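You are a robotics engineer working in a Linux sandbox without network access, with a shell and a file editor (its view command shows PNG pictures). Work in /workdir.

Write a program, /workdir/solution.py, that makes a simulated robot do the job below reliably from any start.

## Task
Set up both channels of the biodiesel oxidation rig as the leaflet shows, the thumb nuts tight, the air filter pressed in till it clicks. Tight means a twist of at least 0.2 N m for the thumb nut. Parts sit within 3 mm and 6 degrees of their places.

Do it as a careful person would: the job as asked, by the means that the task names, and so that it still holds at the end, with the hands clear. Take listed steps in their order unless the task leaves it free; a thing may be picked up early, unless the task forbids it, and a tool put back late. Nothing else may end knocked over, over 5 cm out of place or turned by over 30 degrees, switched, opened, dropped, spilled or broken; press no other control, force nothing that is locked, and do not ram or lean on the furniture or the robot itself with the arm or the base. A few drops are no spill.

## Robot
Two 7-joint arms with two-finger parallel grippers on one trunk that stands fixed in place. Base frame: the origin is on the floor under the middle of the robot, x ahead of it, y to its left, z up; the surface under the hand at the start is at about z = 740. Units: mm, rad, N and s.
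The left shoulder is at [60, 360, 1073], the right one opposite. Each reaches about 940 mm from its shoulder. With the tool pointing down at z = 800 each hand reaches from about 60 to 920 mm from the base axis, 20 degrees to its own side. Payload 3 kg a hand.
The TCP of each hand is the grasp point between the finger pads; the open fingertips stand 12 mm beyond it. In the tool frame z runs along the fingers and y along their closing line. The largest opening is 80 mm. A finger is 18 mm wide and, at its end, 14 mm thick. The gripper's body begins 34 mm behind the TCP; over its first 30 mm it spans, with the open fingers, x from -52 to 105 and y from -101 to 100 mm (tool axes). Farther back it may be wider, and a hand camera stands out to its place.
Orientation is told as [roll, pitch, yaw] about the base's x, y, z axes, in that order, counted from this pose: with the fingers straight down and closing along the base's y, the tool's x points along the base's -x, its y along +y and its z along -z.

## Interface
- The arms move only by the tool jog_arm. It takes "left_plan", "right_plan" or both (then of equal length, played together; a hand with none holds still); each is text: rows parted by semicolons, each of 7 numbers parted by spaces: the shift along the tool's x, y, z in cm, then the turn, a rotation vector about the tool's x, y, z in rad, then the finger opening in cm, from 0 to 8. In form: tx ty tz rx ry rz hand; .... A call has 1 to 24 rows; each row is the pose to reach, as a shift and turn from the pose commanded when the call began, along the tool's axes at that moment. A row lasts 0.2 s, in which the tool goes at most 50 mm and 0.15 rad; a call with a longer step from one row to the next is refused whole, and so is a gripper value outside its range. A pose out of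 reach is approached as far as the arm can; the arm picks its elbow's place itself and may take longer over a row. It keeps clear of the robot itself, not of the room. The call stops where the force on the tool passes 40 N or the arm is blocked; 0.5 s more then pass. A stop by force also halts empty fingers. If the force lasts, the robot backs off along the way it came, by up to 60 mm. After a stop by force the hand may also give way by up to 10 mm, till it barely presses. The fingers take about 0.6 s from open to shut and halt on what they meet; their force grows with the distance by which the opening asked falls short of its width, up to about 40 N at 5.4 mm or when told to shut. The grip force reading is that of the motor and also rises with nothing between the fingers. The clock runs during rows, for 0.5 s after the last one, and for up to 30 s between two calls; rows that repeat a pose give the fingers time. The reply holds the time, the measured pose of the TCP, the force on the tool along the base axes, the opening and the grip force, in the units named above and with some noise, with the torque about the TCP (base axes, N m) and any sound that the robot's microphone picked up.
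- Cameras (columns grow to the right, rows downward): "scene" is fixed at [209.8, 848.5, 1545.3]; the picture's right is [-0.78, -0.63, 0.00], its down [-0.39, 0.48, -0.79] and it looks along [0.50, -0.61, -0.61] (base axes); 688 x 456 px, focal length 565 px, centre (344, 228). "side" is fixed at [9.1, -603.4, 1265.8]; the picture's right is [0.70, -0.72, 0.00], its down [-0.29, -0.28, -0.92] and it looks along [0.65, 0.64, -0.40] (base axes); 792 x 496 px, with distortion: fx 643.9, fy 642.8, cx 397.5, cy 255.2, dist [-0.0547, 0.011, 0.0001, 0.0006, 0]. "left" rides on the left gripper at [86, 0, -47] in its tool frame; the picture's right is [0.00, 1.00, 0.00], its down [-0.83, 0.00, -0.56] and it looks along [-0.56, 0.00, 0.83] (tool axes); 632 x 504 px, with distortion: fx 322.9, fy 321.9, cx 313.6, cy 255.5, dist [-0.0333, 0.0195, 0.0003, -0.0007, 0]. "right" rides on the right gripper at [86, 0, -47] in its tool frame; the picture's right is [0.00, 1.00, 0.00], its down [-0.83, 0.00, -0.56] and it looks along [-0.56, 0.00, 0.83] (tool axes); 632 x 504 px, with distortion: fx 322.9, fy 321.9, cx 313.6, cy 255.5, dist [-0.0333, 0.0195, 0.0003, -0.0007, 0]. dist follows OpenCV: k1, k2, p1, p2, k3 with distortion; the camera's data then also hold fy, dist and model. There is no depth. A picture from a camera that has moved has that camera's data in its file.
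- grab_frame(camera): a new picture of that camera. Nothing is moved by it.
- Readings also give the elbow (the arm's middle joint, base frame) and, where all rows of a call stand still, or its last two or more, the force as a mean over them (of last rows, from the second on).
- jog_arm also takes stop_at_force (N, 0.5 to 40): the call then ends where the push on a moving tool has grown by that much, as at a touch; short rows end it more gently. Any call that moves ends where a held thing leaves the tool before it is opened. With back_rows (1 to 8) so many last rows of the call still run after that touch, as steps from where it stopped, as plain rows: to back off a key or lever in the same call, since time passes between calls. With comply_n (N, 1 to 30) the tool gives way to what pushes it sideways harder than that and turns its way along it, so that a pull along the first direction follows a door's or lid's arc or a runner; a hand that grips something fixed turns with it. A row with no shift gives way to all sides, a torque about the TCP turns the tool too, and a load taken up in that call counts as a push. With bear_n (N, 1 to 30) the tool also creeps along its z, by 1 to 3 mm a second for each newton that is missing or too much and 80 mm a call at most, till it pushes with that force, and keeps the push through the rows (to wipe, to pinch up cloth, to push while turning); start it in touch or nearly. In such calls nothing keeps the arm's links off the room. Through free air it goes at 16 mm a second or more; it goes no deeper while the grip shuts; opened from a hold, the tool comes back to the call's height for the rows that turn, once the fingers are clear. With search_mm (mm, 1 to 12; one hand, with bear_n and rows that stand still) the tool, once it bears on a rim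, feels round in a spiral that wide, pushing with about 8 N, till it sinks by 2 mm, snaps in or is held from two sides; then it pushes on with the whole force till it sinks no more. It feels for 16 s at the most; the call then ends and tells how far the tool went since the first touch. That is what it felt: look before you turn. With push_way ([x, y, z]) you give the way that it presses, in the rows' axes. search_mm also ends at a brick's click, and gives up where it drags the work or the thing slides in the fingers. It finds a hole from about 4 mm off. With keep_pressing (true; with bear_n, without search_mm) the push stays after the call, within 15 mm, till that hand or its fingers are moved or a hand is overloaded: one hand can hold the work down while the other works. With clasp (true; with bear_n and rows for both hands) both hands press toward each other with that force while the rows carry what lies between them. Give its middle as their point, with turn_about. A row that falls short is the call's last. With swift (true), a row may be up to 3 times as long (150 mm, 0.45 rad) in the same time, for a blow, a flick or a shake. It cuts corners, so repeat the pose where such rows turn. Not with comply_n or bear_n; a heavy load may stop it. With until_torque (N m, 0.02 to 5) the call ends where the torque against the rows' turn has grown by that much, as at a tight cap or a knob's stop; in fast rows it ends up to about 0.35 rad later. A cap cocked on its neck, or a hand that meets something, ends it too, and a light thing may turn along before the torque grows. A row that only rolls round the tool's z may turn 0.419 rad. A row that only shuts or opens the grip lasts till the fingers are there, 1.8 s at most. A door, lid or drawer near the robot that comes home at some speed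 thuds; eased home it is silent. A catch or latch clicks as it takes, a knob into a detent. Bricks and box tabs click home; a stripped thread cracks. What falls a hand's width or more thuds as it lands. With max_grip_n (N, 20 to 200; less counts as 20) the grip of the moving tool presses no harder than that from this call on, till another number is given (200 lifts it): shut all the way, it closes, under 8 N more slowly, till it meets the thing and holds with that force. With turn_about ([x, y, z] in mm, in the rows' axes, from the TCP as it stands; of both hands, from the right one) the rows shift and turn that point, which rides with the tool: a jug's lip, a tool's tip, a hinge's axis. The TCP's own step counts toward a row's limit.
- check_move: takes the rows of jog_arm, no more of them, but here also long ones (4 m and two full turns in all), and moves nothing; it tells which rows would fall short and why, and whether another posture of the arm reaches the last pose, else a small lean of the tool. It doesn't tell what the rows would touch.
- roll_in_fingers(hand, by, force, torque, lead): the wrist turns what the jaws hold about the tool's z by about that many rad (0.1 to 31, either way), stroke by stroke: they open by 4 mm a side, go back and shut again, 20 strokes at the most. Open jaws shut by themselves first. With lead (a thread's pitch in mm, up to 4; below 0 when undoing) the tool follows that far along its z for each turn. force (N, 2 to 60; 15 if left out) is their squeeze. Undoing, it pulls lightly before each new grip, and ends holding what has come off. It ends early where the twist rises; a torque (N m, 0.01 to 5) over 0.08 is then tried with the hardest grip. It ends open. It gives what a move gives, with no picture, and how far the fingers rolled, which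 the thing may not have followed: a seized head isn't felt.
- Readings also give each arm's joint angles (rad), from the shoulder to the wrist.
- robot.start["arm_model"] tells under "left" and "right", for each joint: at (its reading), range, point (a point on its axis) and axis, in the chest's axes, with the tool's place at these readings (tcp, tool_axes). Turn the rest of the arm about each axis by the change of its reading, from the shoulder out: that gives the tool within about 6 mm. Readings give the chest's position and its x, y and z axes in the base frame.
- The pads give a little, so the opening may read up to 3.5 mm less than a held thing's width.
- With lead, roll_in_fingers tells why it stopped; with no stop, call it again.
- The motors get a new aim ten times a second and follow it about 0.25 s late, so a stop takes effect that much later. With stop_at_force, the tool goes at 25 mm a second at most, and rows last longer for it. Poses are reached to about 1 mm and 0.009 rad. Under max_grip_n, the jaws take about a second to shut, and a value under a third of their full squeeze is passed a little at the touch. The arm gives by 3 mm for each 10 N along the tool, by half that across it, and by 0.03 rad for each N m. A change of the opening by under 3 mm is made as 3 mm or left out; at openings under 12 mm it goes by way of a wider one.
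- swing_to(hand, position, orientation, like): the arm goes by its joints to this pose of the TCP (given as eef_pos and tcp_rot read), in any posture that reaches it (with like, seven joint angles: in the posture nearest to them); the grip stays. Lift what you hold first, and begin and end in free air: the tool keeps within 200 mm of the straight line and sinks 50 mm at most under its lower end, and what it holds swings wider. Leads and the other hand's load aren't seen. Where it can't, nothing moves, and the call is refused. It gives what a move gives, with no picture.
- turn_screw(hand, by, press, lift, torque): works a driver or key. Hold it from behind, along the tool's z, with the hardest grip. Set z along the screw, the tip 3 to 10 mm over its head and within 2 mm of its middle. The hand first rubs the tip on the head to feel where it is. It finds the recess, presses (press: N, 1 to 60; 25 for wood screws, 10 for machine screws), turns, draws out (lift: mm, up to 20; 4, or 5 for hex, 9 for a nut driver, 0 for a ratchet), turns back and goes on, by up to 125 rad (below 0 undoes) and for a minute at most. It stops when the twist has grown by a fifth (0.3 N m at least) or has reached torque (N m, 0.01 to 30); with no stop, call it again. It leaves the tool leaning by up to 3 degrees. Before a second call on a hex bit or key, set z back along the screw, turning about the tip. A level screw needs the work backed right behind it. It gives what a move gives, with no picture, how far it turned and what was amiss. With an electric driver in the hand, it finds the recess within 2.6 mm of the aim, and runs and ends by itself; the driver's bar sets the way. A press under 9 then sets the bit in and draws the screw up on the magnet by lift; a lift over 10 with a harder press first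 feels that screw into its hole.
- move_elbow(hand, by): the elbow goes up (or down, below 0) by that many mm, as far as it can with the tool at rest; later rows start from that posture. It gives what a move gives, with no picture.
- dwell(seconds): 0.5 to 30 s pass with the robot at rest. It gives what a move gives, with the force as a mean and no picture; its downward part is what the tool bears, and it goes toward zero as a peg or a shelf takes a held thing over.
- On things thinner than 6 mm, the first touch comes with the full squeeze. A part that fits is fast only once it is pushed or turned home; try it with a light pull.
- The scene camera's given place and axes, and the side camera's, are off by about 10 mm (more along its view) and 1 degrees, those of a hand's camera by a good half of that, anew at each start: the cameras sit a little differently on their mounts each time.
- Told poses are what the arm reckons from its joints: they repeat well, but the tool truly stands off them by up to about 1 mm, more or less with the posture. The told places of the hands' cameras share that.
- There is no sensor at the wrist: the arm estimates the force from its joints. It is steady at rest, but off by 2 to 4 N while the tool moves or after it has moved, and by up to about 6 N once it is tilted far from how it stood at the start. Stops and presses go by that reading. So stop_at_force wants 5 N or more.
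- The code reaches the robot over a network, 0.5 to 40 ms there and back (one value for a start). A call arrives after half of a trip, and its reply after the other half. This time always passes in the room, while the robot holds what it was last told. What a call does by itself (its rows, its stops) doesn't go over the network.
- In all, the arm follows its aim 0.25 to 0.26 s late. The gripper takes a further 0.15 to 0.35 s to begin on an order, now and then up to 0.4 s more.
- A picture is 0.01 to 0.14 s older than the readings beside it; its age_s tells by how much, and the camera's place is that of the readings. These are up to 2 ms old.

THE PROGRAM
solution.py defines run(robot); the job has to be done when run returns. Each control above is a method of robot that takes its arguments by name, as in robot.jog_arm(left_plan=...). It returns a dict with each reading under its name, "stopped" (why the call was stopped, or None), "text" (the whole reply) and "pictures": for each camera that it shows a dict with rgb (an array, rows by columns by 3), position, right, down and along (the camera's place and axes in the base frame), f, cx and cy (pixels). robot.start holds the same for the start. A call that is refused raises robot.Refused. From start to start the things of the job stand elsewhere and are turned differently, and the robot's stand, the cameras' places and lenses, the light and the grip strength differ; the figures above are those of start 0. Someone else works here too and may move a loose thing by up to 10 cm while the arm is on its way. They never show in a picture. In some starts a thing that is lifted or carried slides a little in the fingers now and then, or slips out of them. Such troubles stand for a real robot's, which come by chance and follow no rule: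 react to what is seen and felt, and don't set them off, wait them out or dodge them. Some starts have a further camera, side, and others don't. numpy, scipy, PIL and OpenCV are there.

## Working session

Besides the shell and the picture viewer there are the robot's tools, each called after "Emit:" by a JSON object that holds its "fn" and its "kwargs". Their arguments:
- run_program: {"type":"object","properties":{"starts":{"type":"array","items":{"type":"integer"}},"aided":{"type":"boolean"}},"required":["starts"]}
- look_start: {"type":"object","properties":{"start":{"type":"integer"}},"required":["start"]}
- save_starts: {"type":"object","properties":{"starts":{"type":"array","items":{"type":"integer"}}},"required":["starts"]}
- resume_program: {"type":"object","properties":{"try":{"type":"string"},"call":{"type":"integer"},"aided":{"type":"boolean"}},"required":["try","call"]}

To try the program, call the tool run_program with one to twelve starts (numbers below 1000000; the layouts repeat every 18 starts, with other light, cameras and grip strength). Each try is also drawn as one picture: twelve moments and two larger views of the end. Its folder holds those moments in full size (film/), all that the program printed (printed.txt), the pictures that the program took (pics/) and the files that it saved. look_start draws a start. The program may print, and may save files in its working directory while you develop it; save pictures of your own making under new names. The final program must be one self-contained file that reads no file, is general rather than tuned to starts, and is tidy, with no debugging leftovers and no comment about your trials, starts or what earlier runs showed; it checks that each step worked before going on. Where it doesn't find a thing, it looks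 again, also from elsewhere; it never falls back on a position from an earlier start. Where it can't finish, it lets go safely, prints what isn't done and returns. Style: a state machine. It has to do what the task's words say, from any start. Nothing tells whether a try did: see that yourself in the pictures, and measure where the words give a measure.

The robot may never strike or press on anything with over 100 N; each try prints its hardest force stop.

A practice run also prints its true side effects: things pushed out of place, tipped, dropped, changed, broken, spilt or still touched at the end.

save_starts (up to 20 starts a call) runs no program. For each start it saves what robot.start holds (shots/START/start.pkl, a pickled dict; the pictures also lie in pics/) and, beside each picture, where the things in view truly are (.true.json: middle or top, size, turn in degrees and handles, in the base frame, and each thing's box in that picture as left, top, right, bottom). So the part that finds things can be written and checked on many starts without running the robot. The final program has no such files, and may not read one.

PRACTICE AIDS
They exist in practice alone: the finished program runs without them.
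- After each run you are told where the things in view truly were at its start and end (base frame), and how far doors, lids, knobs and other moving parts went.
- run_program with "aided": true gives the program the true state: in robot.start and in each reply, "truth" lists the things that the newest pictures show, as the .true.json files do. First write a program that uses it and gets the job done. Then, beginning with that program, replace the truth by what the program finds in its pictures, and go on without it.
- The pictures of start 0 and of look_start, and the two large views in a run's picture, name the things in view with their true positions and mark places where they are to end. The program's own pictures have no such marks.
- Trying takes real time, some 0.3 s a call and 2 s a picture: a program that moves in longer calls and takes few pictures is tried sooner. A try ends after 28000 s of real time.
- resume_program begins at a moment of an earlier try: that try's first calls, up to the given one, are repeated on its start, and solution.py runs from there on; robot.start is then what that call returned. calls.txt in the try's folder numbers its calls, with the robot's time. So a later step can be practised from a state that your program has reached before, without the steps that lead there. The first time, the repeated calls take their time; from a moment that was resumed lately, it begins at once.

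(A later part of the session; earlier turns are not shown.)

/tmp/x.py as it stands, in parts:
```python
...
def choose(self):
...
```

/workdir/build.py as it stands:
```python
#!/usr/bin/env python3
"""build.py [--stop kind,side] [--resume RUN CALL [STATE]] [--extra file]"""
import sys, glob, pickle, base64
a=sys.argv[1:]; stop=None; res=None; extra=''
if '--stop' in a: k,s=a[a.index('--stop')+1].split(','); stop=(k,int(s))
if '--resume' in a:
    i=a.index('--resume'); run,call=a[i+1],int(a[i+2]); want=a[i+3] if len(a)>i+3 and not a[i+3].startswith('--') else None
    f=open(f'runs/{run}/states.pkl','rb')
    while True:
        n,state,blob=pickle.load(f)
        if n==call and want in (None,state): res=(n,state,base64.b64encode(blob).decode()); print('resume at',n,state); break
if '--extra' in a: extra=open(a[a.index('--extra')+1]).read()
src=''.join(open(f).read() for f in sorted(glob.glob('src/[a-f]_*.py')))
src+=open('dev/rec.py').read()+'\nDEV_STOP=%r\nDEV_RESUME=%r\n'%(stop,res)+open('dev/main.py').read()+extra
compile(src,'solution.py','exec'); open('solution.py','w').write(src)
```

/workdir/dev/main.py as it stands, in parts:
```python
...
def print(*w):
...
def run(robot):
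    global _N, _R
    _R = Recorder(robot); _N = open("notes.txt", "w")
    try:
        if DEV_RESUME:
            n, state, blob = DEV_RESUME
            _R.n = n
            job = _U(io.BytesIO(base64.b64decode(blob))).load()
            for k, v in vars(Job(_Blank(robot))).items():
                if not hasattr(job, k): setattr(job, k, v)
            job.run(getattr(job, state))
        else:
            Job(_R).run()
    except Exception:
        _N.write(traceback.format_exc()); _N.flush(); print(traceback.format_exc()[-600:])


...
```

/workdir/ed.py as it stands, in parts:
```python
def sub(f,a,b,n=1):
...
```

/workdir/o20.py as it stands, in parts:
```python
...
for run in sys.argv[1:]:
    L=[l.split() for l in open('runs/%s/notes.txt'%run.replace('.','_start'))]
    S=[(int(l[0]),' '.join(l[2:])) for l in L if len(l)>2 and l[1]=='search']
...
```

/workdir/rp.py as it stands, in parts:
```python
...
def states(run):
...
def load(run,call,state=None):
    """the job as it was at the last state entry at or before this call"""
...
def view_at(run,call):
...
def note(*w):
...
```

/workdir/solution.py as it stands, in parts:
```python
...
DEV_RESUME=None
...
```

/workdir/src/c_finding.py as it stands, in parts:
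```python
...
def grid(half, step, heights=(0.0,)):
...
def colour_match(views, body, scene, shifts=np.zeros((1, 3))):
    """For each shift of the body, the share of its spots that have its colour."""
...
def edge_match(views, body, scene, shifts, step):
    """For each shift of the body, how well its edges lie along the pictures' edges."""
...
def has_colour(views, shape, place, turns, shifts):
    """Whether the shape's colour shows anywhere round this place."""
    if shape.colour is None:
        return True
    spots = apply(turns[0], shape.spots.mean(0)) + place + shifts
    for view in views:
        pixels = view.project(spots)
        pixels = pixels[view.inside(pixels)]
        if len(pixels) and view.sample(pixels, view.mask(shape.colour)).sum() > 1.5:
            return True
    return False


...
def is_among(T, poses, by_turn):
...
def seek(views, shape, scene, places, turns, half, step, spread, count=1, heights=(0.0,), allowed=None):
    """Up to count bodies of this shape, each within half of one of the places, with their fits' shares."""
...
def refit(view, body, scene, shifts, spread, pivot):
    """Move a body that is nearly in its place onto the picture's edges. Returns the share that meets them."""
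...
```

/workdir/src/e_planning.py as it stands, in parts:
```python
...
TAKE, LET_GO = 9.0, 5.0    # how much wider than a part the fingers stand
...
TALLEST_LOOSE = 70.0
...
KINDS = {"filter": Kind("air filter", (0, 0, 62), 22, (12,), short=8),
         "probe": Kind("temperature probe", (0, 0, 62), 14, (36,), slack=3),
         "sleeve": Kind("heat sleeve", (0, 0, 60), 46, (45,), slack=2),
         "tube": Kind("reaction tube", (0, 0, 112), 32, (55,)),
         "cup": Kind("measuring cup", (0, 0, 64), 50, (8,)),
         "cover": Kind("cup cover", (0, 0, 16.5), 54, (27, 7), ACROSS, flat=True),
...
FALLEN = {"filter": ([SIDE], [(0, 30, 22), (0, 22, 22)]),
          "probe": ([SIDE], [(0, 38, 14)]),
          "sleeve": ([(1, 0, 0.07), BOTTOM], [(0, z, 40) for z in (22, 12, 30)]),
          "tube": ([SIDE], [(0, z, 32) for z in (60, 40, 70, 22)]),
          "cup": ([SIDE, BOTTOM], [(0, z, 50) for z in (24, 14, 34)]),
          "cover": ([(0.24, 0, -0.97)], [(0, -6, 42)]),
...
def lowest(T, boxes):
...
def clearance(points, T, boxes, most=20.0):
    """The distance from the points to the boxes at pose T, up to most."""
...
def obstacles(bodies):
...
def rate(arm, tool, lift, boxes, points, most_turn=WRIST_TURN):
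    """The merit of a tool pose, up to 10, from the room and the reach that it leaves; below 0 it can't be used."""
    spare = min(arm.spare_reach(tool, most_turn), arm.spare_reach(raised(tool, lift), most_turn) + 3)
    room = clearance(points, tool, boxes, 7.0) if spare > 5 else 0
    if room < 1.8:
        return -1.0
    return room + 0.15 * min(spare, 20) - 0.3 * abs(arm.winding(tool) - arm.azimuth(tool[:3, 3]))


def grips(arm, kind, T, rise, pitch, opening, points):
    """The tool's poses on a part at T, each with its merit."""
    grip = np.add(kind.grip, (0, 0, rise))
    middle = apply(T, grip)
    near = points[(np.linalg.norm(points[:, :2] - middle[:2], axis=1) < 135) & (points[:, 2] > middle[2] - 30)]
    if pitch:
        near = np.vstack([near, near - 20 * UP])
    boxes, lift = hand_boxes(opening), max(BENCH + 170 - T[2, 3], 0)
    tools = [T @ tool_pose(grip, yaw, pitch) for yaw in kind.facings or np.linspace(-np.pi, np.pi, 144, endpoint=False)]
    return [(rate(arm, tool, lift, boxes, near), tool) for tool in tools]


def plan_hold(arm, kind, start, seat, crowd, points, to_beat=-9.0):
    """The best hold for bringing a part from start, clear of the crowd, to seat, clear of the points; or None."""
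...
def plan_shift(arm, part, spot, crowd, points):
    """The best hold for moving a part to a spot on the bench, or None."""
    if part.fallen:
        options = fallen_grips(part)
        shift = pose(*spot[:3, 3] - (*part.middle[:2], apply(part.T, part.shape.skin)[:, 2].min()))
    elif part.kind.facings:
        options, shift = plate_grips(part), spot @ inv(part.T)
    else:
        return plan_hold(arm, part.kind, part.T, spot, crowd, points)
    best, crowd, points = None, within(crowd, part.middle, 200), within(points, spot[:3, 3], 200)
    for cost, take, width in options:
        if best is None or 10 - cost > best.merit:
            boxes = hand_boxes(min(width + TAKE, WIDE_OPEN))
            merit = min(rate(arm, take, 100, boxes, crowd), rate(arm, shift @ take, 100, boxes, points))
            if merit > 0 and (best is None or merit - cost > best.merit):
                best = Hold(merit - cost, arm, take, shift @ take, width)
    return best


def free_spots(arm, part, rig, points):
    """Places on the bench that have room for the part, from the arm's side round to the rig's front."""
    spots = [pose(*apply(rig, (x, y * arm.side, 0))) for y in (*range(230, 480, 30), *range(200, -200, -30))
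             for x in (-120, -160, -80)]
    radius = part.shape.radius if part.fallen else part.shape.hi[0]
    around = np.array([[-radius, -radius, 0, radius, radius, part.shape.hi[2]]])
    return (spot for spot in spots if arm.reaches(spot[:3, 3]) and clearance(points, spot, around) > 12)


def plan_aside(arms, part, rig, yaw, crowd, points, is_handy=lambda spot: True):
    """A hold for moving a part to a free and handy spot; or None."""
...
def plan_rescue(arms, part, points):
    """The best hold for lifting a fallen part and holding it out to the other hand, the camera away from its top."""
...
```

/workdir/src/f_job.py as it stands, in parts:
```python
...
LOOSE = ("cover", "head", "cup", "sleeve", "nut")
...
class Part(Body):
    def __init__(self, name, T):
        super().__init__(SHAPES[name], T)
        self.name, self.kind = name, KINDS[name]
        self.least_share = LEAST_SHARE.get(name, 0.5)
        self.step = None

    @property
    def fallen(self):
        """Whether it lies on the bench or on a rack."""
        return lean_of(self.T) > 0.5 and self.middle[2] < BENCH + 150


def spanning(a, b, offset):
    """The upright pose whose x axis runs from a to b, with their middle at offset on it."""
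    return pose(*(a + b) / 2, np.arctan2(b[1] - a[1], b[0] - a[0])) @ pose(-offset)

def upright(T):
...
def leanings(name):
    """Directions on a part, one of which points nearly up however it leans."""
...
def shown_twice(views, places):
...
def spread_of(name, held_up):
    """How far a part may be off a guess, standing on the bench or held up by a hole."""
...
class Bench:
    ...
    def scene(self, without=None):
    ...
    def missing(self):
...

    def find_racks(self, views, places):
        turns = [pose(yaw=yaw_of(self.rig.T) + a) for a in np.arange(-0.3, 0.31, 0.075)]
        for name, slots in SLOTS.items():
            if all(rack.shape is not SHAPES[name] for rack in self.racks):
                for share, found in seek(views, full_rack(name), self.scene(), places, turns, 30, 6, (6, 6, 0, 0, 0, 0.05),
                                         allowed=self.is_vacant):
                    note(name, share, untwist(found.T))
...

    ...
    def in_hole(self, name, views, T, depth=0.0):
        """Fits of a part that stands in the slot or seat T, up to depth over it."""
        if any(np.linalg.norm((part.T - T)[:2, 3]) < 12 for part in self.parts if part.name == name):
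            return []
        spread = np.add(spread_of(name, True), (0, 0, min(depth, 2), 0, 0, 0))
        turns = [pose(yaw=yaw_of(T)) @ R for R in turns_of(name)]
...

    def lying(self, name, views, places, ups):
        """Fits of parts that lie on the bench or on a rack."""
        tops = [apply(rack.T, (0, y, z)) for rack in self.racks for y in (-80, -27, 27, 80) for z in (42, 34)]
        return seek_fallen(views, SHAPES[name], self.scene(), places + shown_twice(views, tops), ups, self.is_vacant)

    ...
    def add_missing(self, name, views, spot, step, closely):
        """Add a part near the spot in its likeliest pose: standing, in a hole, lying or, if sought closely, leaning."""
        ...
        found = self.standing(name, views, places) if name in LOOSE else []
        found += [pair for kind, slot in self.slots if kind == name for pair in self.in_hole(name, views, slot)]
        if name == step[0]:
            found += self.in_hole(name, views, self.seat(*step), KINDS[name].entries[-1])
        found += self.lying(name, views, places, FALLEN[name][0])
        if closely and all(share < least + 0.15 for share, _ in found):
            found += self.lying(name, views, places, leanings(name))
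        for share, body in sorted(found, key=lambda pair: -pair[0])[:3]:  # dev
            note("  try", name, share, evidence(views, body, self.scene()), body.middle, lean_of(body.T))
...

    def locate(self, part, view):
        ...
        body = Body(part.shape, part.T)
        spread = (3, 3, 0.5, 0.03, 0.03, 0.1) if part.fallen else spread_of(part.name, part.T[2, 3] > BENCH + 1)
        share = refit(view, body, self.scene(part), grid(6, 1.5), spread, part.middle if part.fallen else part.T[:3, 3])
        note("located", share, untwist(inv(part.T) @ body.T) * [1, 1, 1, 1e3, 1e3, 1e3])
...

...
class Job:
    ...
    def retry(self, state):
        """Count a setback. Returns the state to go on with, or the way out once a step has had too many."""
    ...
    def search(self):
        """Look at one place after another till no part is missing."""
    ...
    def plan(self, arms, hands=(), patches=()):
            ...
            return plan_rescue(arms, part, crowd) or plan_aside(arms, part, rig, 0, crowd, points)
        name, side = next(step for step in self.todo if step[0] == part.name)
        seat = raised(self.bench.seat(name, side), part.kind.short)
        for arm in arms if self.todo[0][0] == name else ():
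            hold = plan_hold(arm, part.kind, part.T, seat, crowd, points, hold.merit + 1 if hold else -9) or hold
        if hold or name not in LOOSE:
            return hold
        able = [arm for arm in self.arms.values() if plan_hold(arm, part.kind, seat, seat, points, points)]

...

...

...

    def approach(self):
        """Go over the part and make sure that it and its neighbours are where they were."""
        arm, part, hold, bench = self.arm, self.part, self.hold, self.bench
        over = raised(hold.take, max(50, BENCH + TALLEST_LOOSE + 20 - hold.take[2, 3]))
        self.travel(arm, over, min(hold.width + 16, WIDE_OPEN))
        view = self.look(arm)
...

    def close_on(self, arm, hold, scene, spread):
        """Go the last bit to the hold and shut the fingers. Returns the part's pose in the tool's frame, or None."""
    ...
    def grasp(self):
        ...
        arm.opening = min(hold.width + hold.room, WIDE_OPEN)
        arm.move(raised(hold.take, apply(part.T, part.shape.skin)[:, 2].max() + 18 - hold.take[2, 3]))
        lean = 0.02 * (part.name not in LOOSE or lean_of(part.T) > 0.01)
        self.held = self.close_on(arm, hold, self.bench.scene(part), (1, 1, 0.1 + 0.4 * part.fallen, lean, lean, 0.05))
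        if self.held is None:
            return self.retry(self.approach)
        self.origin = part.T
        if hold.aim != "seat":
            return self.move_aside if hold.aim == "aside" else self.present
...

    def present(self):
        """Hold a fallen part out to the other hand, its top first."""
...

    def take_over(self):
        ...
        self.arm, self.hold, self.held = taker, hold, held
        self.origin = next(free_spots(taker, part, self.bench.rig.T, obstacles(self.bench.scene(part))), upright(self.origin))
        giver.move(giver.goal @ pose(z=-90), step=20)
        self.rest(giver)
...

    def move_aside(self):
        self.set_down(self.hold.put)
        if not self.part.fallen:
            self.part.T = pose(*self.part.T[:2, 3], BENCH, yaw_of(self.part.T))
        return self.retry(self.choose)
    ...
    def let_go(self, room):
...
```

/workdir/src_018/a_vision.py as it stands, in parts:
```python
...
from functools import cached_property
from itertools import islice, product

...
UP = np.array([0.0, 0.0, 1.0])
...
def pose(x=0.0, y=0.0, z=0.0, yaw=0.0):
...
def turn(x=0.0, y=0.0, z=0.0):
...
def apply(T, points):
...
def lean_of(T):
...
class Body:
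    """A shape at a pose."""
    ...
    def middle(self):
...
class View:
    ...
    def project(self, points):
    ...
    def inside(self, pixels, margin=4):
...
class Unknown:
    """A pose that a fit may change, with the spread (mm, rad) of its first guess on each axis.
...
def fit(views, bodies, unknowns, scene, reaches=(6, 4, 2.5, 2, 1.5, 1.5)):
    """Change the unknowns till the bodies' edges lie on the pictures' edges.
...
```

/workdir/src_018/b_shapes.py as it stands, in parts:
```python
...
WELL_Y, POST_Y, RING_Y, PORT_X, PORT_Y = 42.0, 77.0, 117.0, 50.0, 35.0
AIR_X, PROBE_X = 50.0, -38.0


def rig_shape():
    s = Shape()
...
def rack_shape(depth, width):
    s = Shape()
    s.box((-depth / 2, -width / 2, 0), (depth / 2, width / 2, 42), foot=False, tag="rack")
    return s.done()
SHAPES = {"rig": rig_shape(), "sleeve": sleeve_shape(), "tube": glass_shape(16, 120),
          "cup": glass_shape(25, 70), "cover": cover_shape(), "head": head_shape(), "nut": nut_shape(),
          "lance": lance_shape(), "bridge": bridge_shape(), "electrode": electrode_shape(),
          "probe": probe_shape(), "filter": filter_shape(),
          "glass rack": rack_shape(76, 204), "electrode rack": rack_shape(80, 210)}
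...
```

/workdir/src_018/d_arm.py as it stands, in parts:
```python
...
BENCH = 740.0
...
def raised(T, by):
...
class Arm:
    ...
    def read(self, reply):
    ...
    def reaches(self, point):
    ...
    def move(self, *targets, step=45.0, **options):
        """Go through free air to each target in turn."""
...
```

View /tmp/b.png

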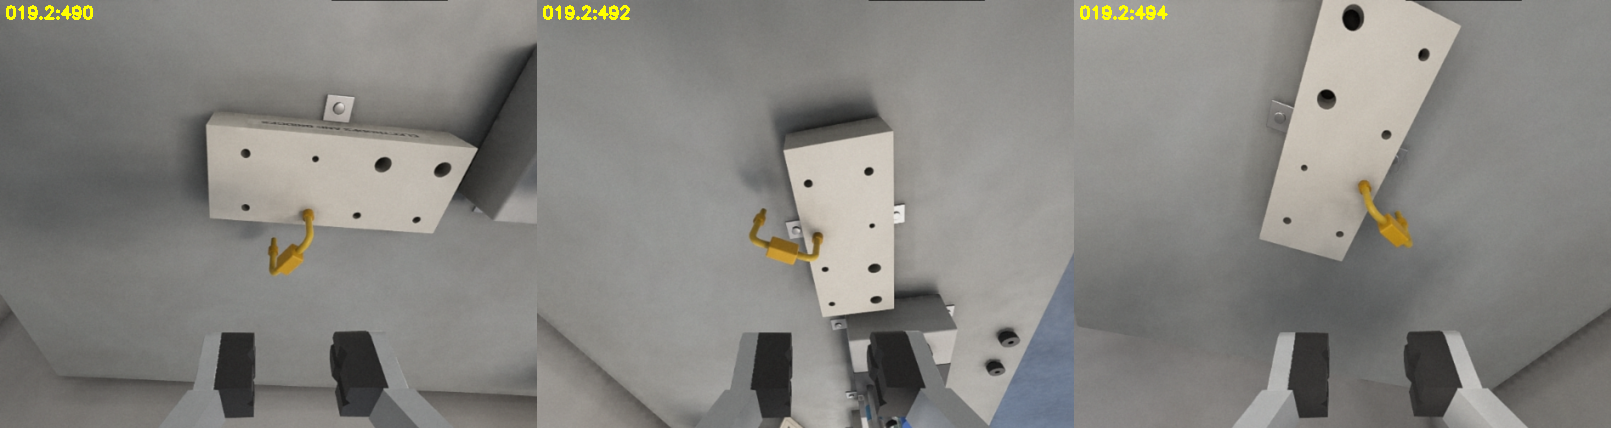

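View /tmp/a.png

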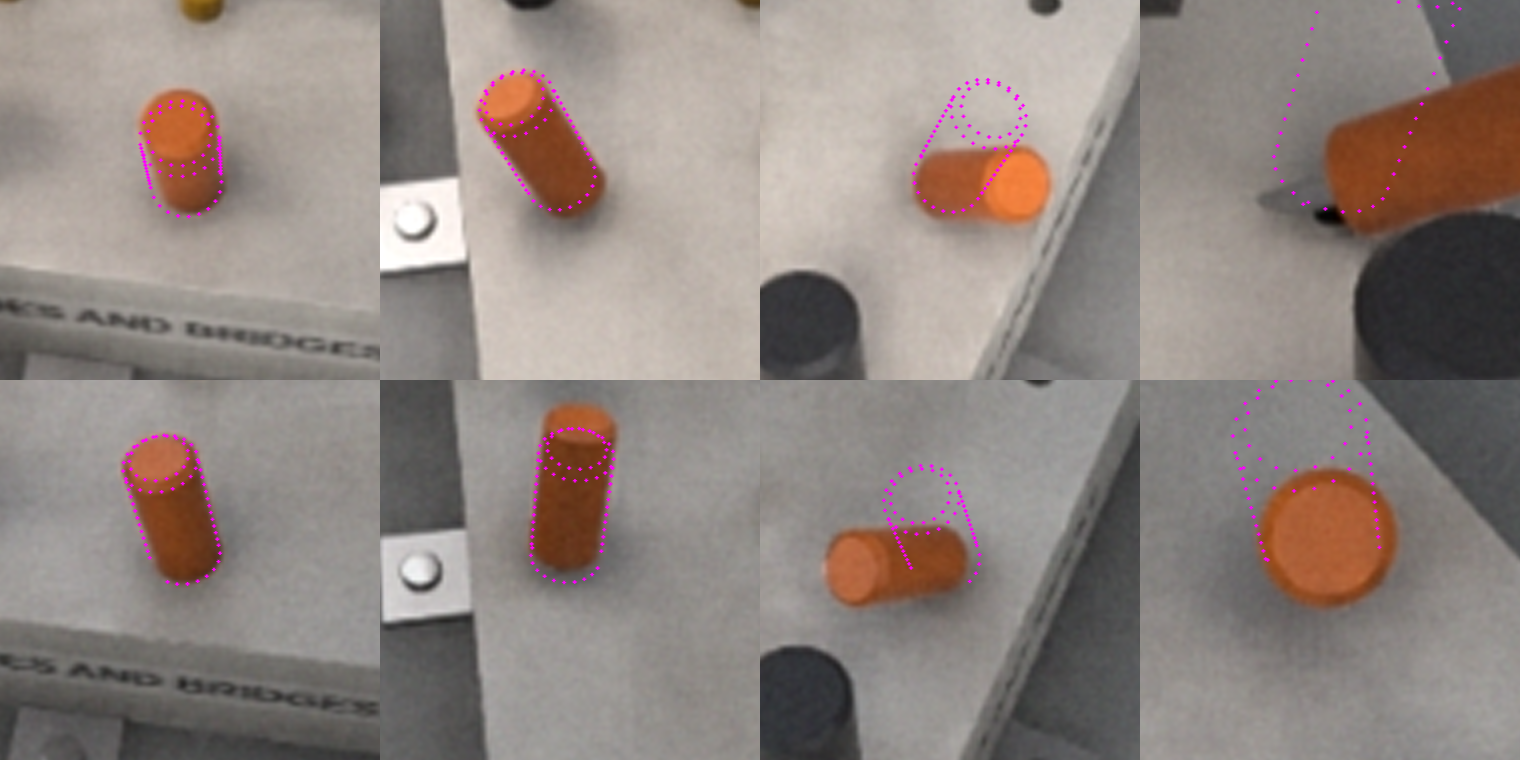

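```bash
cd /workdir && cat > /tmp/t4.py <<'E'
exec(open('rp.py').read())
for run in ('019.7','019.11'):
    L=[l.split() for l in open('runs/%s/notes.txt'%run.replace('.','_start'))]
    calls=[int(l[0]) for l in L if len(l)>2 and l[1]=='look' and int(l[0])>(56 if run=='019.7' else 91) and int(l[0])<(260 if run=='019.7' else 201)]
    out=[]
    for c in calls:
        try: job,arm,v=view_at(run,c)
        except Exception as e: continue
        b=job.bench; scene=[x for x in b.scene() if getattr(x,'name','')!='probe']
        slot=[T for k,T in b.slots if k=='probe'][0]; mouth=slot@pose(z=36); best=[]
        if not v.inside(v.project(mouth[:3,3]),40) or np.linalg.norm(v.eye-mouth[:3,3])>290: continue
        for lean in np.arange(0,1.1,0.12):
          for az in np.arange(0,6.28,0.12/max(lean,.02)):
            body=Body(SHAPES['probe'],mouth@pose(yaw=az)@turn(y=lean)@pose(z=-36+7*np.tan(lean)))
            sh=grid(4,2); s=edge_match([v],body,scene,sh,2)*colour_match([v],body,scene,sh); body.T=pose(*sh[s.argmax()])@body.T; best.append((s.max(),body))
        best.sort(key=lambda x:-x[0]); res=[]
        for s,body in best[:4]:
            sh,seen=fit([v],[body],[Unknown([body],(2,2,.7,.1,.1,0),pose(z=36))],scene); res.append((sh[0],seen[0],body))
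        sh,seen,body=max(res,key=lambda r:r[0]); a=body.T[:3,2]
        out.append('%d:%.2f l%.2f az%.1f'%(c,sh,lean_of(body.T),np.arctan2(a[1],a[0])))
    print(run,' | '.join(out),flush=True)
E
timeout 570 python3 /tmp/t4.py; for r in 012_start10 012_start16 012_start2 015_start10 019_start5 019_start2; do python3 - $r <<'E'
import re,sys
t=open('/workdir/runs/%s/log.txt'%sys.argv[1]).read().split('\n#')
for i,c in enumerate(t):
    if 'left the tool' in c:
        h=re.search(r'\((left|right) hand\)',c)[1]; z=lambda c:float(re.search(h+r'_eef_pos: \[.*, (.*)\]',c)[1])
        p=next(x for x in t[i-1::-1] if h+'_eef_pos' in x)
        print(sys.argv[1],c.split()[0],re.search(r'row \d+',c[c.index('stopped in'):])[0],'rise %.0f'%(z(c)-z(p)),re.findall('heard.*',c)[:1])
E
done
```

```text
019.7 59:0.88 l0.21 az2.9 | 61:0.97 l0.45 az2.7 | 63:0.91 l0.70 az2.7 | 65:0.94 l1.05 az2.8 | 67:1.00 l0.94 az2.9 | 69:0.91 l0.99 az2.7 | 71:0.82 l1.07 az2.7 | 73:0.78 l0.84 az2.8 | 75:0.83 l1.00 az2.7 | 81:0.70 l1.06 az2.7 | 89:0.89 l0.99 az2.7 | 91:0.88 l0.96 az2.8 | 93:0.90 l0.98 az2.7 | 113:0.85 l1.02 az2.7 | 115:0.85 l1.01 az2.7 | 117:0.93 l0.97 az2.8 | 119:0.87 l1.00 az2.7 | 121:0.80 l0.99 az2.7 | 123:0.81 l0.92 az2.7 | 125:0.80 l0.97 az2.6 | 127:0.88 l0.97 az2.8 | 129:1.00 l0.84 az3.0 | 131:0.85 l1.00 az2.7 | 143:0.90 l0.86 az2.8 | 145:0.83 l0.96 az2.7 | 147:0.91 l0.91 az2.8 | 149:0.88 l0.98 az2.7 | 175:0.85 l1.00 az2.7 | 177:0.78 l0.86 az2.8 | 179:0.92 l0.86 az2.8 | 181:0.89 l0.97 az2.7 | 183:0.87 l0.97 az2.7 | 185:0.86 l0.97 az2.7 | 187:0.94 l0.98 az2.8 | 189:0.88 l0.98 az2.7 | 191:0.92 l1.00 az2.7 | 198:0.92 l0.95 az2.7 | 204:0.88 l0.93 az2.7 | 206:0.82 l0.87 az2.8 | 208:0.89 l0.84 az2.9 | 210:0.76 l0.89 az2.7 | 212:0.92 l0.97 az2.7 | 214:1.00 l0.71 az-3.1 | 216:0.88 l0.88 az2.7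 | 218:0.81 l0.92 az2.7 | 220:0.81 l0.90 az2.8 | 222:0.93 l0.94 az2.7 | 228:0.98 l0.85 az2.8 | 236:0.84 l0.87 az2.8 | 238:0.90 l0.85 az2.9 | 240:0.86 l0.97 az2.7 | 255:0.94 l1.00 az2.8 | 257:0.88 l1.00 az2.8 | 259:0.92 l0.83 az2.9
019.11 94:0.97 l0.22 az1.3 | 96:0.93 l0.39 az1.2 | 98:0.97 l0.80 az1.1 | 100:0.77 l0.97 az1.3 | 102:0.86 l0.99 az1.2 | 104:0.76 l0.75 az1.3 | 106:0.87 l0.90 az1.3 | 108:0.84 l0.99 az1.2 | 110:0.60 l1.10 az1.9 | 116:0.80 l0.88 az1.4 | 153:0.88 l0.64 az1.3 | 155:0.88 l0.50 az1.2 | 157:0.86 l0.72 az1.2 | 159:0.79 l0.63 az1.0 | 161:0.83 l0.54 az1.3 | 163:0.84 l0.47 az1.2 | 165:0.95 l0.63 az1.2 | 167:0.89 l0.75 az1.2 | 169:0.86 l0.70 az1.1 | 173:0.67 l0.35 az1.0 | 178:0.76 l0.48 az0.4 | 180:0.89 l0.63 az0.4 | 182:0.86 l0.59 az0.5 | 185:0.96 l0.62 az0.4 | 192:0.92 l0.49 az0.2 | 194:0.97 l0.49 az0.5 | 196:1.00 l0.47 az0.5
012_start10 156 row 6 rise 166 []
012_start16 170 row 5 rise 137 []
012_start2 139 row 4 rise 120 []
015_start10 98 row 4 rise 98 []
019_start5 108 row 3 rise 54 []
019_start5 227 row 4 rise 99 []
019_start5 340 row 5 rise 136 []
019_start5 526 row 4 rise 102 []
019_start2 97 row 4 rise 82 []
019_start2 268 row 9 rise 166 ['heard: thud']
```

```bash
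cd /workdir && cat > /tmp/e3.py <<'E'
exec(open('ed.py').read())
sub('c','''    spots = apply(turns[0], shape.spots.mean(0)) + place + shifts
''','''    middles = np.unique([apply(T, shape.spots.mean(0)).round() for T in turns[::7]], axis=0)
    spots = (place + middles[:, None] + shifts).reshape(-1, 3)
''')
sub('f','''    @property
    def fallen(self):
        """Whether it lies on the bench or on a rack."""
        return lean_of(self.T) > 0.5 and self.middle[2] < BENCH + 150
''','''    @property
    def askew(self):
        """Whether it leans or lies, on the bench or on a rack."""
        return lean_of(self.T) > 0.15 and self.middle[2] < BENCH + 150

    @property
    def fallen(self):
        return self.askew and lean_of(self.T) > 1.2
''')
sub('f','''    def lying(self, name''','''    def caught(self, name, views, slot):
        """Fits of a part that hangs by one leg in a hole of its slot, leaning or swung round."""
        leg, depth = OUTER_LEG.get(name, 0), BENCH + RACK_TOP - slot[2, 3]
        mouths = shown_twice(views, [apply(slot, (x, 0, depth)) for x in {leg, -leg}])
        turns = [pose(yaw=yaw) @ turn(y=lean) @ pose(leg, 0, -sunk) for lean, sunk, yaw in
                 product(np.arange(0, 1.15, 0.12), np.arange(depth - 1, 0, -6), np.arange(0, 2 * np.pi, 0.13))]
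        spread = 3, 3, 3, 0.08, 0.08, 0.08 * bool(KINDS[name].facings)
        return seek(views, SHAPES[name], self.scene(), mouths, turns, 2, 2, spread, count=2, heights=(0.0, 3.0))

    def lying(self, name''')
sub('f','''        if any(np.linalg.norm((part.T - T)[:2, 3]) < 12 for part in self.parts if part.name == name):
            return []
''','')
sub('f','''        found += [pair for kind, slot in self.slots if kind == name for pair in self.in_hole(name, views, slot)]
        if name == step[0]:
            found += self.in_hole(name, views, self.seat(*step), KINDS[name].entries[-1])
        found += self.lying(name, views, places, FALLEN[name][0])
        if closely and all(share < least + 0.15 for share, _ in found):
            found += self.lying(name, views, places, leanings(name))
''','''        slots = [slot for kind, slot in self.slots if kind == name and self.is_empty(name, slot)]
        found += [pair for slot in slots for pair in self.in_hole(name, views, slot)]
        if name == step[0] and self.is_empty(name, self.seat(*step)):
            found += self.in_hole(name, views, self.seat(*step), KINDS[name].entries[-1])
        found += self.lying(name, views, places, FALLEN[name][0])
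        if all(share < least + 0.2 for share, _ in found):
            found += [pair for slot in slots if not SHAPES[name].clear for pair in self.caught(name, views, slot)]
            found += self.lying(name, views, places, leanings(name)) if closely else []
''')
sub('f','''    def find_racks(self''','''    def is_empty(self, name, T):
        """Whether no part of this name is known to be in the slot or seat T."""
        return all(np.linalg.norm((part.T - T)[:2, 3]) > 12 for part in self.parts if part.name == name)

    def find_racks(self''')
sub('f','for z in (42, 34)]','for z in (RACK_TOP, RACK_TOP - 8)]')
sub('b','AIR_X, PROBE_X = 50.0, -38.0\n','AIR_X, PROBE_X = 50.0, -38.0\nRACK_TOP = 42.0\nOUTER_LEG = {"bridge": 28.0}    # how far the legs are off the origin, where none is on it\n')
sub('b','(depth / 2, width / 2, 42)','(depth / 2, width / 2, RACK_TOP)')
sub('f','''        spread = (3, 3, 0.5, 0.03, 0.03, 0.1) if part.fallen else spread_of(part.name, part.T[2, 3] > BENCH + 1)
        share = refit(view, body, self.scene(part), grid(6, 1.5), spread, part.middle if part.fallen else part.T[:3, 3])''',
'''        spread = (3, 3, 0.5, 0.04, 0.04, 0.1) if part.askew else spread_of(part.name, part.T[2, 3] > BENCH + 1)
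        share = refit(view, body, self.scene(part), grid(6, 1.5), spread, part.middle if part.askew else part.T[:3, 3])''')
sub('f','''        if part.fallen:
            return plan_rescue(arms, part, crowd) or plan_aside(arms, part, rig, 0, crowd, points)
        name, side = next(step for step in self.todo if step[0] == part.name)
        seat = raised(self.bench.seat(name, side), part.kind.short)
        for arm in arms if self.todo[0][0] == name else ():
            hold = plan_hold(arm, part.kind, part.T, seat, crowd, points, hold.merit + 1 if hold else -9) or hold
''','''        name, side = next(step for step in self.todo if step[0] == part.name)
        seat = raised(self.bench.seat(name, side), part.kind.short)
        for arm in arms if self.todo[0][0] == name and not part.fallen else ():
            hold = plan_hold(arm, part.kind, part.T, seat, crowd, points, hold.merit + 1 if hold else -9) or hold
        if part.askew:
            return hold or plan_rescue(arms, part, crowd) or plan_aside(arms, part, rig, 0, crowd, points)
''')
sub('e','    if part.fallen:\n        options','    if part.askew:\n        options')
sub('e','radius = part.shape.radius if part.fallen else','radius = part.shape.radius if part.askew else')
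sub('e','''    room = clearance(points, tool, boxes, 7.0) if spare > 5 else 0''','''    room = clearance(points, tool, boxes, 7.0) if spare > 5 and lowest(tool, boxes) > BENCH else 0''')
sub('e','''    near = points[(np.linalg.norm(points[:, :2] - middle[:2], axis=1) < 135) & (points[:, 2] > middle[2] - 30)]
    if pitch:
        near = np.vstack([near, near - 20 * UP])
''','''    lean = min(lean_of(T), 1)
    near = points[(np.linalg.norm(points[:, :2] - middle[:2], axis=1) < 135 + 100 * lean) &
                  (points[:, 2] > middle[2] - 30 - 70 * lean)]
    near = np.vstack([near - back * T[:3, 2] for back in ((0, 20, 45) if lean > 0.15 else (0, 20) if pitch else (0,))])
''')
sub('f','''        over = raised(hold.take, max(50, BENCH + TALLEST_LOOSE + 20 - hold.take[2, 3]))
''','''        over = pose(*50 * self.way_out()) @ hold.take
        over[2, 3] = max(over[2, 3], BENCH + TALLEST_LOOSE + 20)
''')
sub('f','''    def approach(self):''','''    def way_out(self):
        """The direction from which the hand comes to the part, and in which it draws it out."""
        return self.part.T[:3, 2] if self.part.askew and self.hold.aim == "seat" else UP

    def approach(self):''')
sub('f','''        arm.move(raised(hold.take, apply(part.T, part.shape.skin)[:, 2].max() + 18 - hold.take[2, 3]))
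        lean = 0.02 * (part.name not in LOOSE or lean_of(part.T) > 0.01)
        self.held = self.close_on(arm, hold, self.bench.scene(part), (1, 1, 0.1 + 0.4 * part.fallen, lean, lean, 0.05))
        if self.held is None:
            return self.retry(self.approach)
        self.origin = part.T
''','''        way = self.way_out()
        arm.move(pose(*way * (((apply(part.T, part.shape.skin) - hold.take[:3, 3]) @ way).max() + 18)) @ hold.take)
        lean = 0.02 * (part.name not in LOOSE or lean_of(part.T) > 0.01)
        self.held = self.close_on(arm, hold, self.bench.scene(part), (1, 1, 0.1 + 0.4 * part.askew, lean, lean, 0.05))
        if self.held is None:
            return self.retry(self.approach)
        self.origin = part.T
        if way is not UP:
            return self.draw_out
''')
sub('f','''    def present(self):''','''    def draw_out(self):
        """Pull a leaning part along its axis, as it may be caught in a hole."""
        arm, part = self.arm, self.part
        self.origin = self.bench.berth(part, arm)
        if arm.move(pose(*40 * part.T[:3, 2]) @ arm.goal, step=5, stop_at_force=30):
            note("stuck", arm.force)
            self.let_go(TAKE)
            return self.miss
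        return self.carry

    def present(self):''')
sub('f','''        self.origin = next(free_spots(taker, part, self.bench.rig.T, obstacles(self.bench.scene(part))), upright(self.origin))
''','''        self.origin = self.bench.berth(part, taker)
''')
sub('f','''    def find_racks(self''','''    def berth(self, part, arm):
        """A place where the arm can leave the part upright: a slot if there is one, else a spot on the bench."""
        taken = [other.T for other in self.parts if other is not part]
        slots = [slot for kind, slot in self.slots if kind == part.name and arm.reaches(apply(slot, part.kind.grip))
                 and not is_among(slot, taken, np.inf)]
        return next(chain(slots, free_spots(arm, part, self.rig.T, obstacles(self.scene(part)))), upright(part.T))

    def find_racks(self''')
sub('a','from itertools import islice, product','from itertools import chain, islice, product')
sub('f','''        if not self.part.fallen:
            self.part.T = pose''','''        if not self.part.askew:
            self.part.T = pose''')
E
python3 /tmp/e3.py && cat > /tmp/t5.py <<'E'
exec(open('rp.py').read())
VERB=True
for run,calls,spot in (('019.7',(59,61,63),(754,-265,803)),('019.7',(177,179,181),(754,-265,803)),('019.11',(161,163,165),(757,-267,803)),('019.2',(490,492,494),(807,-291,797))):
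    VERB=False; views=[view_at(run,c)[2] for c in calls]; VERB=True
    job=load(run,calls[0]-1); b=job.bench; t=time.time(); job.use=lambda a:None
    b.add_missing(b.missing()[0],views,np.array(spot),job.todo[0],True); print(run,time.time()-t)
    if not b.missing(): t=time.time(); print(job.choose().__name__,np.pi-lean_of(job.hold.take),time.time()-t)
E
python3 /tmp/t5.py | cut -c1-200
```

```text
  try probe 0.49 3.80 [ 758.24 -267.4   779.17] 0.60
  try probe 0.42 3.41 [ 753.04 -264.77  779.08] 0.01
  try probe 0.40 3.47 [ 738.96 -248.77  788.89] 1.58
found probe [ 758.24 -267.4   779.17] 0.60
019.7 20.85295081138611
plan probe right seat 4.57 [ 744.55 -255.94  805.42] 1.55 [685.3   50.28 823.85] 0.04 0.00
approach 0.5974562422316265 8.535359382629395
  try probe 0.87 9.86 [ 753.53 -264.81  785.1 ] 0.97
  try probe 0.58 7.29 [ 727.95 -253.71  805.38] 2.21
  try probe 0.41 3.24 [ 734.75 -260.83  811.44] 2.57
found probe [ 753.53 -264.81  785.1 ] 0.97
019.7 18.412320375442505
plan probe right seat 3.51 [ 729.42 -254.68  803.1 ] 1.51 [685.3   50.28 823.85] 0.13 0.16
approach 0.936436950059087 8.829797506332397
  try probe 0.87 9.57 [ 755.41 -270.57  781.83] 0.63
  try probe 0.61 7.17 [ 763.4  -252.22  810.06] 2.50
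  try probe 0.60 6.78 [ 763.7  -252.31  810.03] 2.50
found probe [ 755.41 -270.57  781.83] 0.63
019.11 20.831703901290894
plan probe right seat 2.21 [ 763.39 -253.76  807.55] 1.53 [688.24  49.17 823.76] 0.09 0.08
approach 0.5536656649101683 7.493409872055054
  try bridge 0.89 14.31 [ 834.23 -276.92  792.88] 0.12
  try bridge 0.35 3.54 [ 831.25 -279.63  777.02] 0.77
  try bridge 0.34 1.87 [ 843.8  -254.14  771.87] 1.39
found bridge [ 834.23 -276.92  792.88] 0.12
019.2 129.33004188537598
plan bridge right seat 7.45 [ 836.78 -278.07  816.41] 2.66 [726.06 -26.99 918.41] 1.58 0.08
approach 0.039008850311681 0.017389297485351562
```

```bash
cd /workdir && python3 - <<'E'
exec(open('ed.py').read())
sub('f','lean_of(self.T) > 0.15 and','lean_of(self.T) > 0.1 and')
sub('e','if lean > 0.15 else','if lean > 0.1 else')
open('build.py','w').write('''#!/usr/bin/env python3
"""build.py [--stop kind,side] [--resume run.start:call:state,...] [--extra file]"""
import sys, glob, pickle, base64, re
a=sys.argv[1:]; stop=None; res={}; extra=''
if '--stop' in a: k,s=a[a.index('--stop')+1].split(','); stop=(k,int(s))
if '--resume' in a:
  for item in a[a.index('--resume')+1].split(','):
    run,call,want=item.split(':'); call=int(call); run=run.replace('.','_start')
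    log=open(f'runs/{run}/log.txt').read(); t=float(re.search(r'time_s: ([\\d.]+)',log[log.index('\\n#%d '%call):])[1])
    f=open(f'runs/{run}/states.pkl','rb')
    while True:
        n,state,blob=pickle.load(f)
        if n==call and want==state: res[t]=(n,state,base64.b64encode(blob).decode()); print('resume at',n,state,t); break
if '--extra' in a: extra=open(a[a.index('--extra')+1]).read()
src=''.join(open(f).read() for f in sorted(glob.glob('src/[a-f]_*.py')))
src+=open('dev/rec.py').read()+'\\nDEV_STOP=%r\\nDEV_RESUME=%r\\n'%(stop,res)+open('dev/main.py').read()+extra
compile(src,'solution.py','exec'); open('solution.py','w').write(src)
''')
sub('dev/main.py','n, state, blob = DEV_RESUME','n, state, blob = DEV_RESUME[min(DEV_RESUME, key=lambda t: abs(t - robot.start["time_s"]))]')
E
python3 build.py --stop sleeve,-1 --resume 019.7:57:search,019.11:92:search; sed -n '56,59p' runs/019_start7/calls.txt | cut -c1-100
```

```text
resume at 57 search 99.1
resume at 92 search 146.4
56 97.2 s jog_arm
57 99.1 s jog_arm
58 100.3 s jog_arm
59 100.3 s grab_frame
```

Emit:
{"fn": "resume_program", "kwargs": {"try": "019_start7", "call": 57}}

```text
start 7: the program ran to its end; ended at 408 s after 98 calls; force stops 6, the hardest at 108 N; side effects: none; picture: runs/020_start7/film.png
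truly, at the start (base frame, mm): heat sleeve middle [662.0, 306.0, 769.0], turned -103.0 degrees; reaction tube middle [775.0, 407.0, 806.0], turned -90.0 degrees; measuring cup middle [570.0, 401.0, 775.0], turned -85.0 degrees; cup cover middle [578.0, 304.0, 752.0], turned -99.0 degrees; tube head middle [561.0, 166.0, 747.0], turned 109.0 degrees; air lance middle [780.0, 300.0, 817.0], turned 0.0 degrees; electrode middle [757.0, -160.0, 788.0], turned -90.0 degrees; vapour bridge middle [807.0, -190.0, 796.0], turned -90.0 degrees; heat sleeve middle [691.0, -188.0, 769.0], turned -116.0 degrees; reaction tube middle [775.0, 347.0, 806.0], turned -90.0 degrees; measuring cup middle [640.0, -299.0, 775.0], turned -114.0 degrees; cup cover middle [600.0, -186.0, 752.0], turned 106.0 degrees; tube head middle [564.0, -77.0, 747.0], turned -89.0 degrees; air lance middle [780.0, 258.0, 817.0], turned 0.0 degrees; electrode middle [757.0, -210.0, 788.0], turned -90.0 degrees; vapour bridge middle [807.0, -290.0, 796.0], turned -90.0 degrees
truly, at the end (base frame, mm): heat sleeve middle [662.0, 306.0, 769.0], turned -103.0 degrees; reaction tube middle [775.0, 407.0, 806.0], turned -90.0 degrees; measuring cup middle [570.0, 401.0, 775.0], turned -85.0 degrees; cup cover middle [578.0, 304.0, 752.0], turned -99.0 degrees; tube head middle [561.0, 166.0, 747.0], turned 109.0 degrees; air lance middle [780.0, 300.0, 817.0], turned 0.0 degrees; electrode middle [756.0, -160.0, 788.0], turned -77.0 degrees; vapour bridge middle [807.0, -190.0, 796.0], turned -90.0 degrees; heat sleeve middle [691.0, -188.0, 769.0], turned -116.0 degrees; reaction tube middle [775.0, 347.0, 806.0], turned -90.0 degrees; measuring cup middle [626.0, -345.0, 775.0], turned -97.0 degrees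; cup cover middle [600.0, -186.0, 752.0], turned 106.0 degrees; tube head middle [564.0, -77.0, 747.0], turned -89.0 degrees; air lance middle [780.0, 258.0, 817.0], turned 0.0 degrees; electrode middle [757.0, -210.0, 788.0], turned -90.0 degrees; vapour bridge middle [807.0, -290.0, 796.0], turned -90.0 degrees
Not done: the temperature probe
Not done: the heat sleeve of channel B
```

Emit:
{"fn": "resume_program", "kwargs": {"try": "019_start11", "call": 92}}

```text
start 11: the program ran to its end; ended at 532 s after 113 calls; force stops 10, the hardest at 67 N; side effects: none; picture: runs/021_start11/film.png
truly, at the start (base frame, mm): heat sleeve middle [674.0, 296.0, 769.0], turned -72.0 degrees; reaction tube middle [775.0, 407.0, 806.0], turned -90.0 degrees; measuring cup middle [591.0, 402.0, 775.0], turned -66.0 degrees; cup cover middle [587.0, 307.0, 752.0], turned -101.0 degrees; tube head middle [556.0, 149.0, 747.0], turned 91.0 degrees; air lance middle [780.0, 300.0, 817.0], turned 0.0 degrees; electrode middle [757.0, -160.0, 788.0], turned -90.0 degrees; vapour bridge middle [807.0, -190.0, 796.0], turned -90.0 degrees; heat sleeve middle [678.0, -156.0, 769.0], turned -106.0 degrees; reaction tube middle [775.0, 347.0, 806.0], turned -90.0 degrees; measuring cup middle [607.0, -321.0, 775.0], turned -74.0 degrees; cup cover middle [601.0, -186.0, 752.0], turned 81.0 degrees; tube head middle [562.0, -84.0, 747.0], turned -67.0 degrees; air lance middle [780.0, 258.0, 817.0], turned 0.0 degrees; electrode middle [757.0, -210.0, 788.0], turned -90.0 degrees; vapour bridge middle [807.0, -290.0, 796.0], turned -90.0 degrees
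truly, at the end (base frame, mm): heat sleeve middle [674.0, 296.0, 769.0], turned -72.0 degrees; reaction tube middle [775.0, 407.0, 806.0], turned -90.0 degrees; measuring cup middle [591.0, 402.0, 775.0], turned -66.0 degrees; cup cover middle [587.0, 307.0, 752.0], turned -101.0 degrees; tube head middle [556.0, 149.0, 747.0], turned 91.0 degrees; air lance middle [780.0, 300.0, 817.0], turned 0.0 degrees; electrode middle [757.0, -160.0, 788.0], turned -90.0 degrees; vapour bridge middle [807.0, -190.0, 796.0], turned -90.0 degrees; heat sleeve middle [678.0, -156.0, 769.0], turned -106.0 degrees; reaction tube middle [775.0, 347.0, 806.0], turned -90.0 degrees; measuring cup middle [607.0, -321.0, 775.0], turned -74.0 degrees; cup cover middle [601.0, -186.0, 752.0], turned 81.0 degrees; tube head middle [606.0, 504.0, 747.0], turned 90.0 degrees; air lance middle [780.0, 258.0, 817.0], turned 0.0 degrees; electrode middle [757.0, -210.0, 788.0], turned -101.0 degrees; vapour bridge middle [807.0, -290.0, 796.0], turned -90.0 degrees
Not done: the temperature probe
Not done: the heat sleeve of channel B
```

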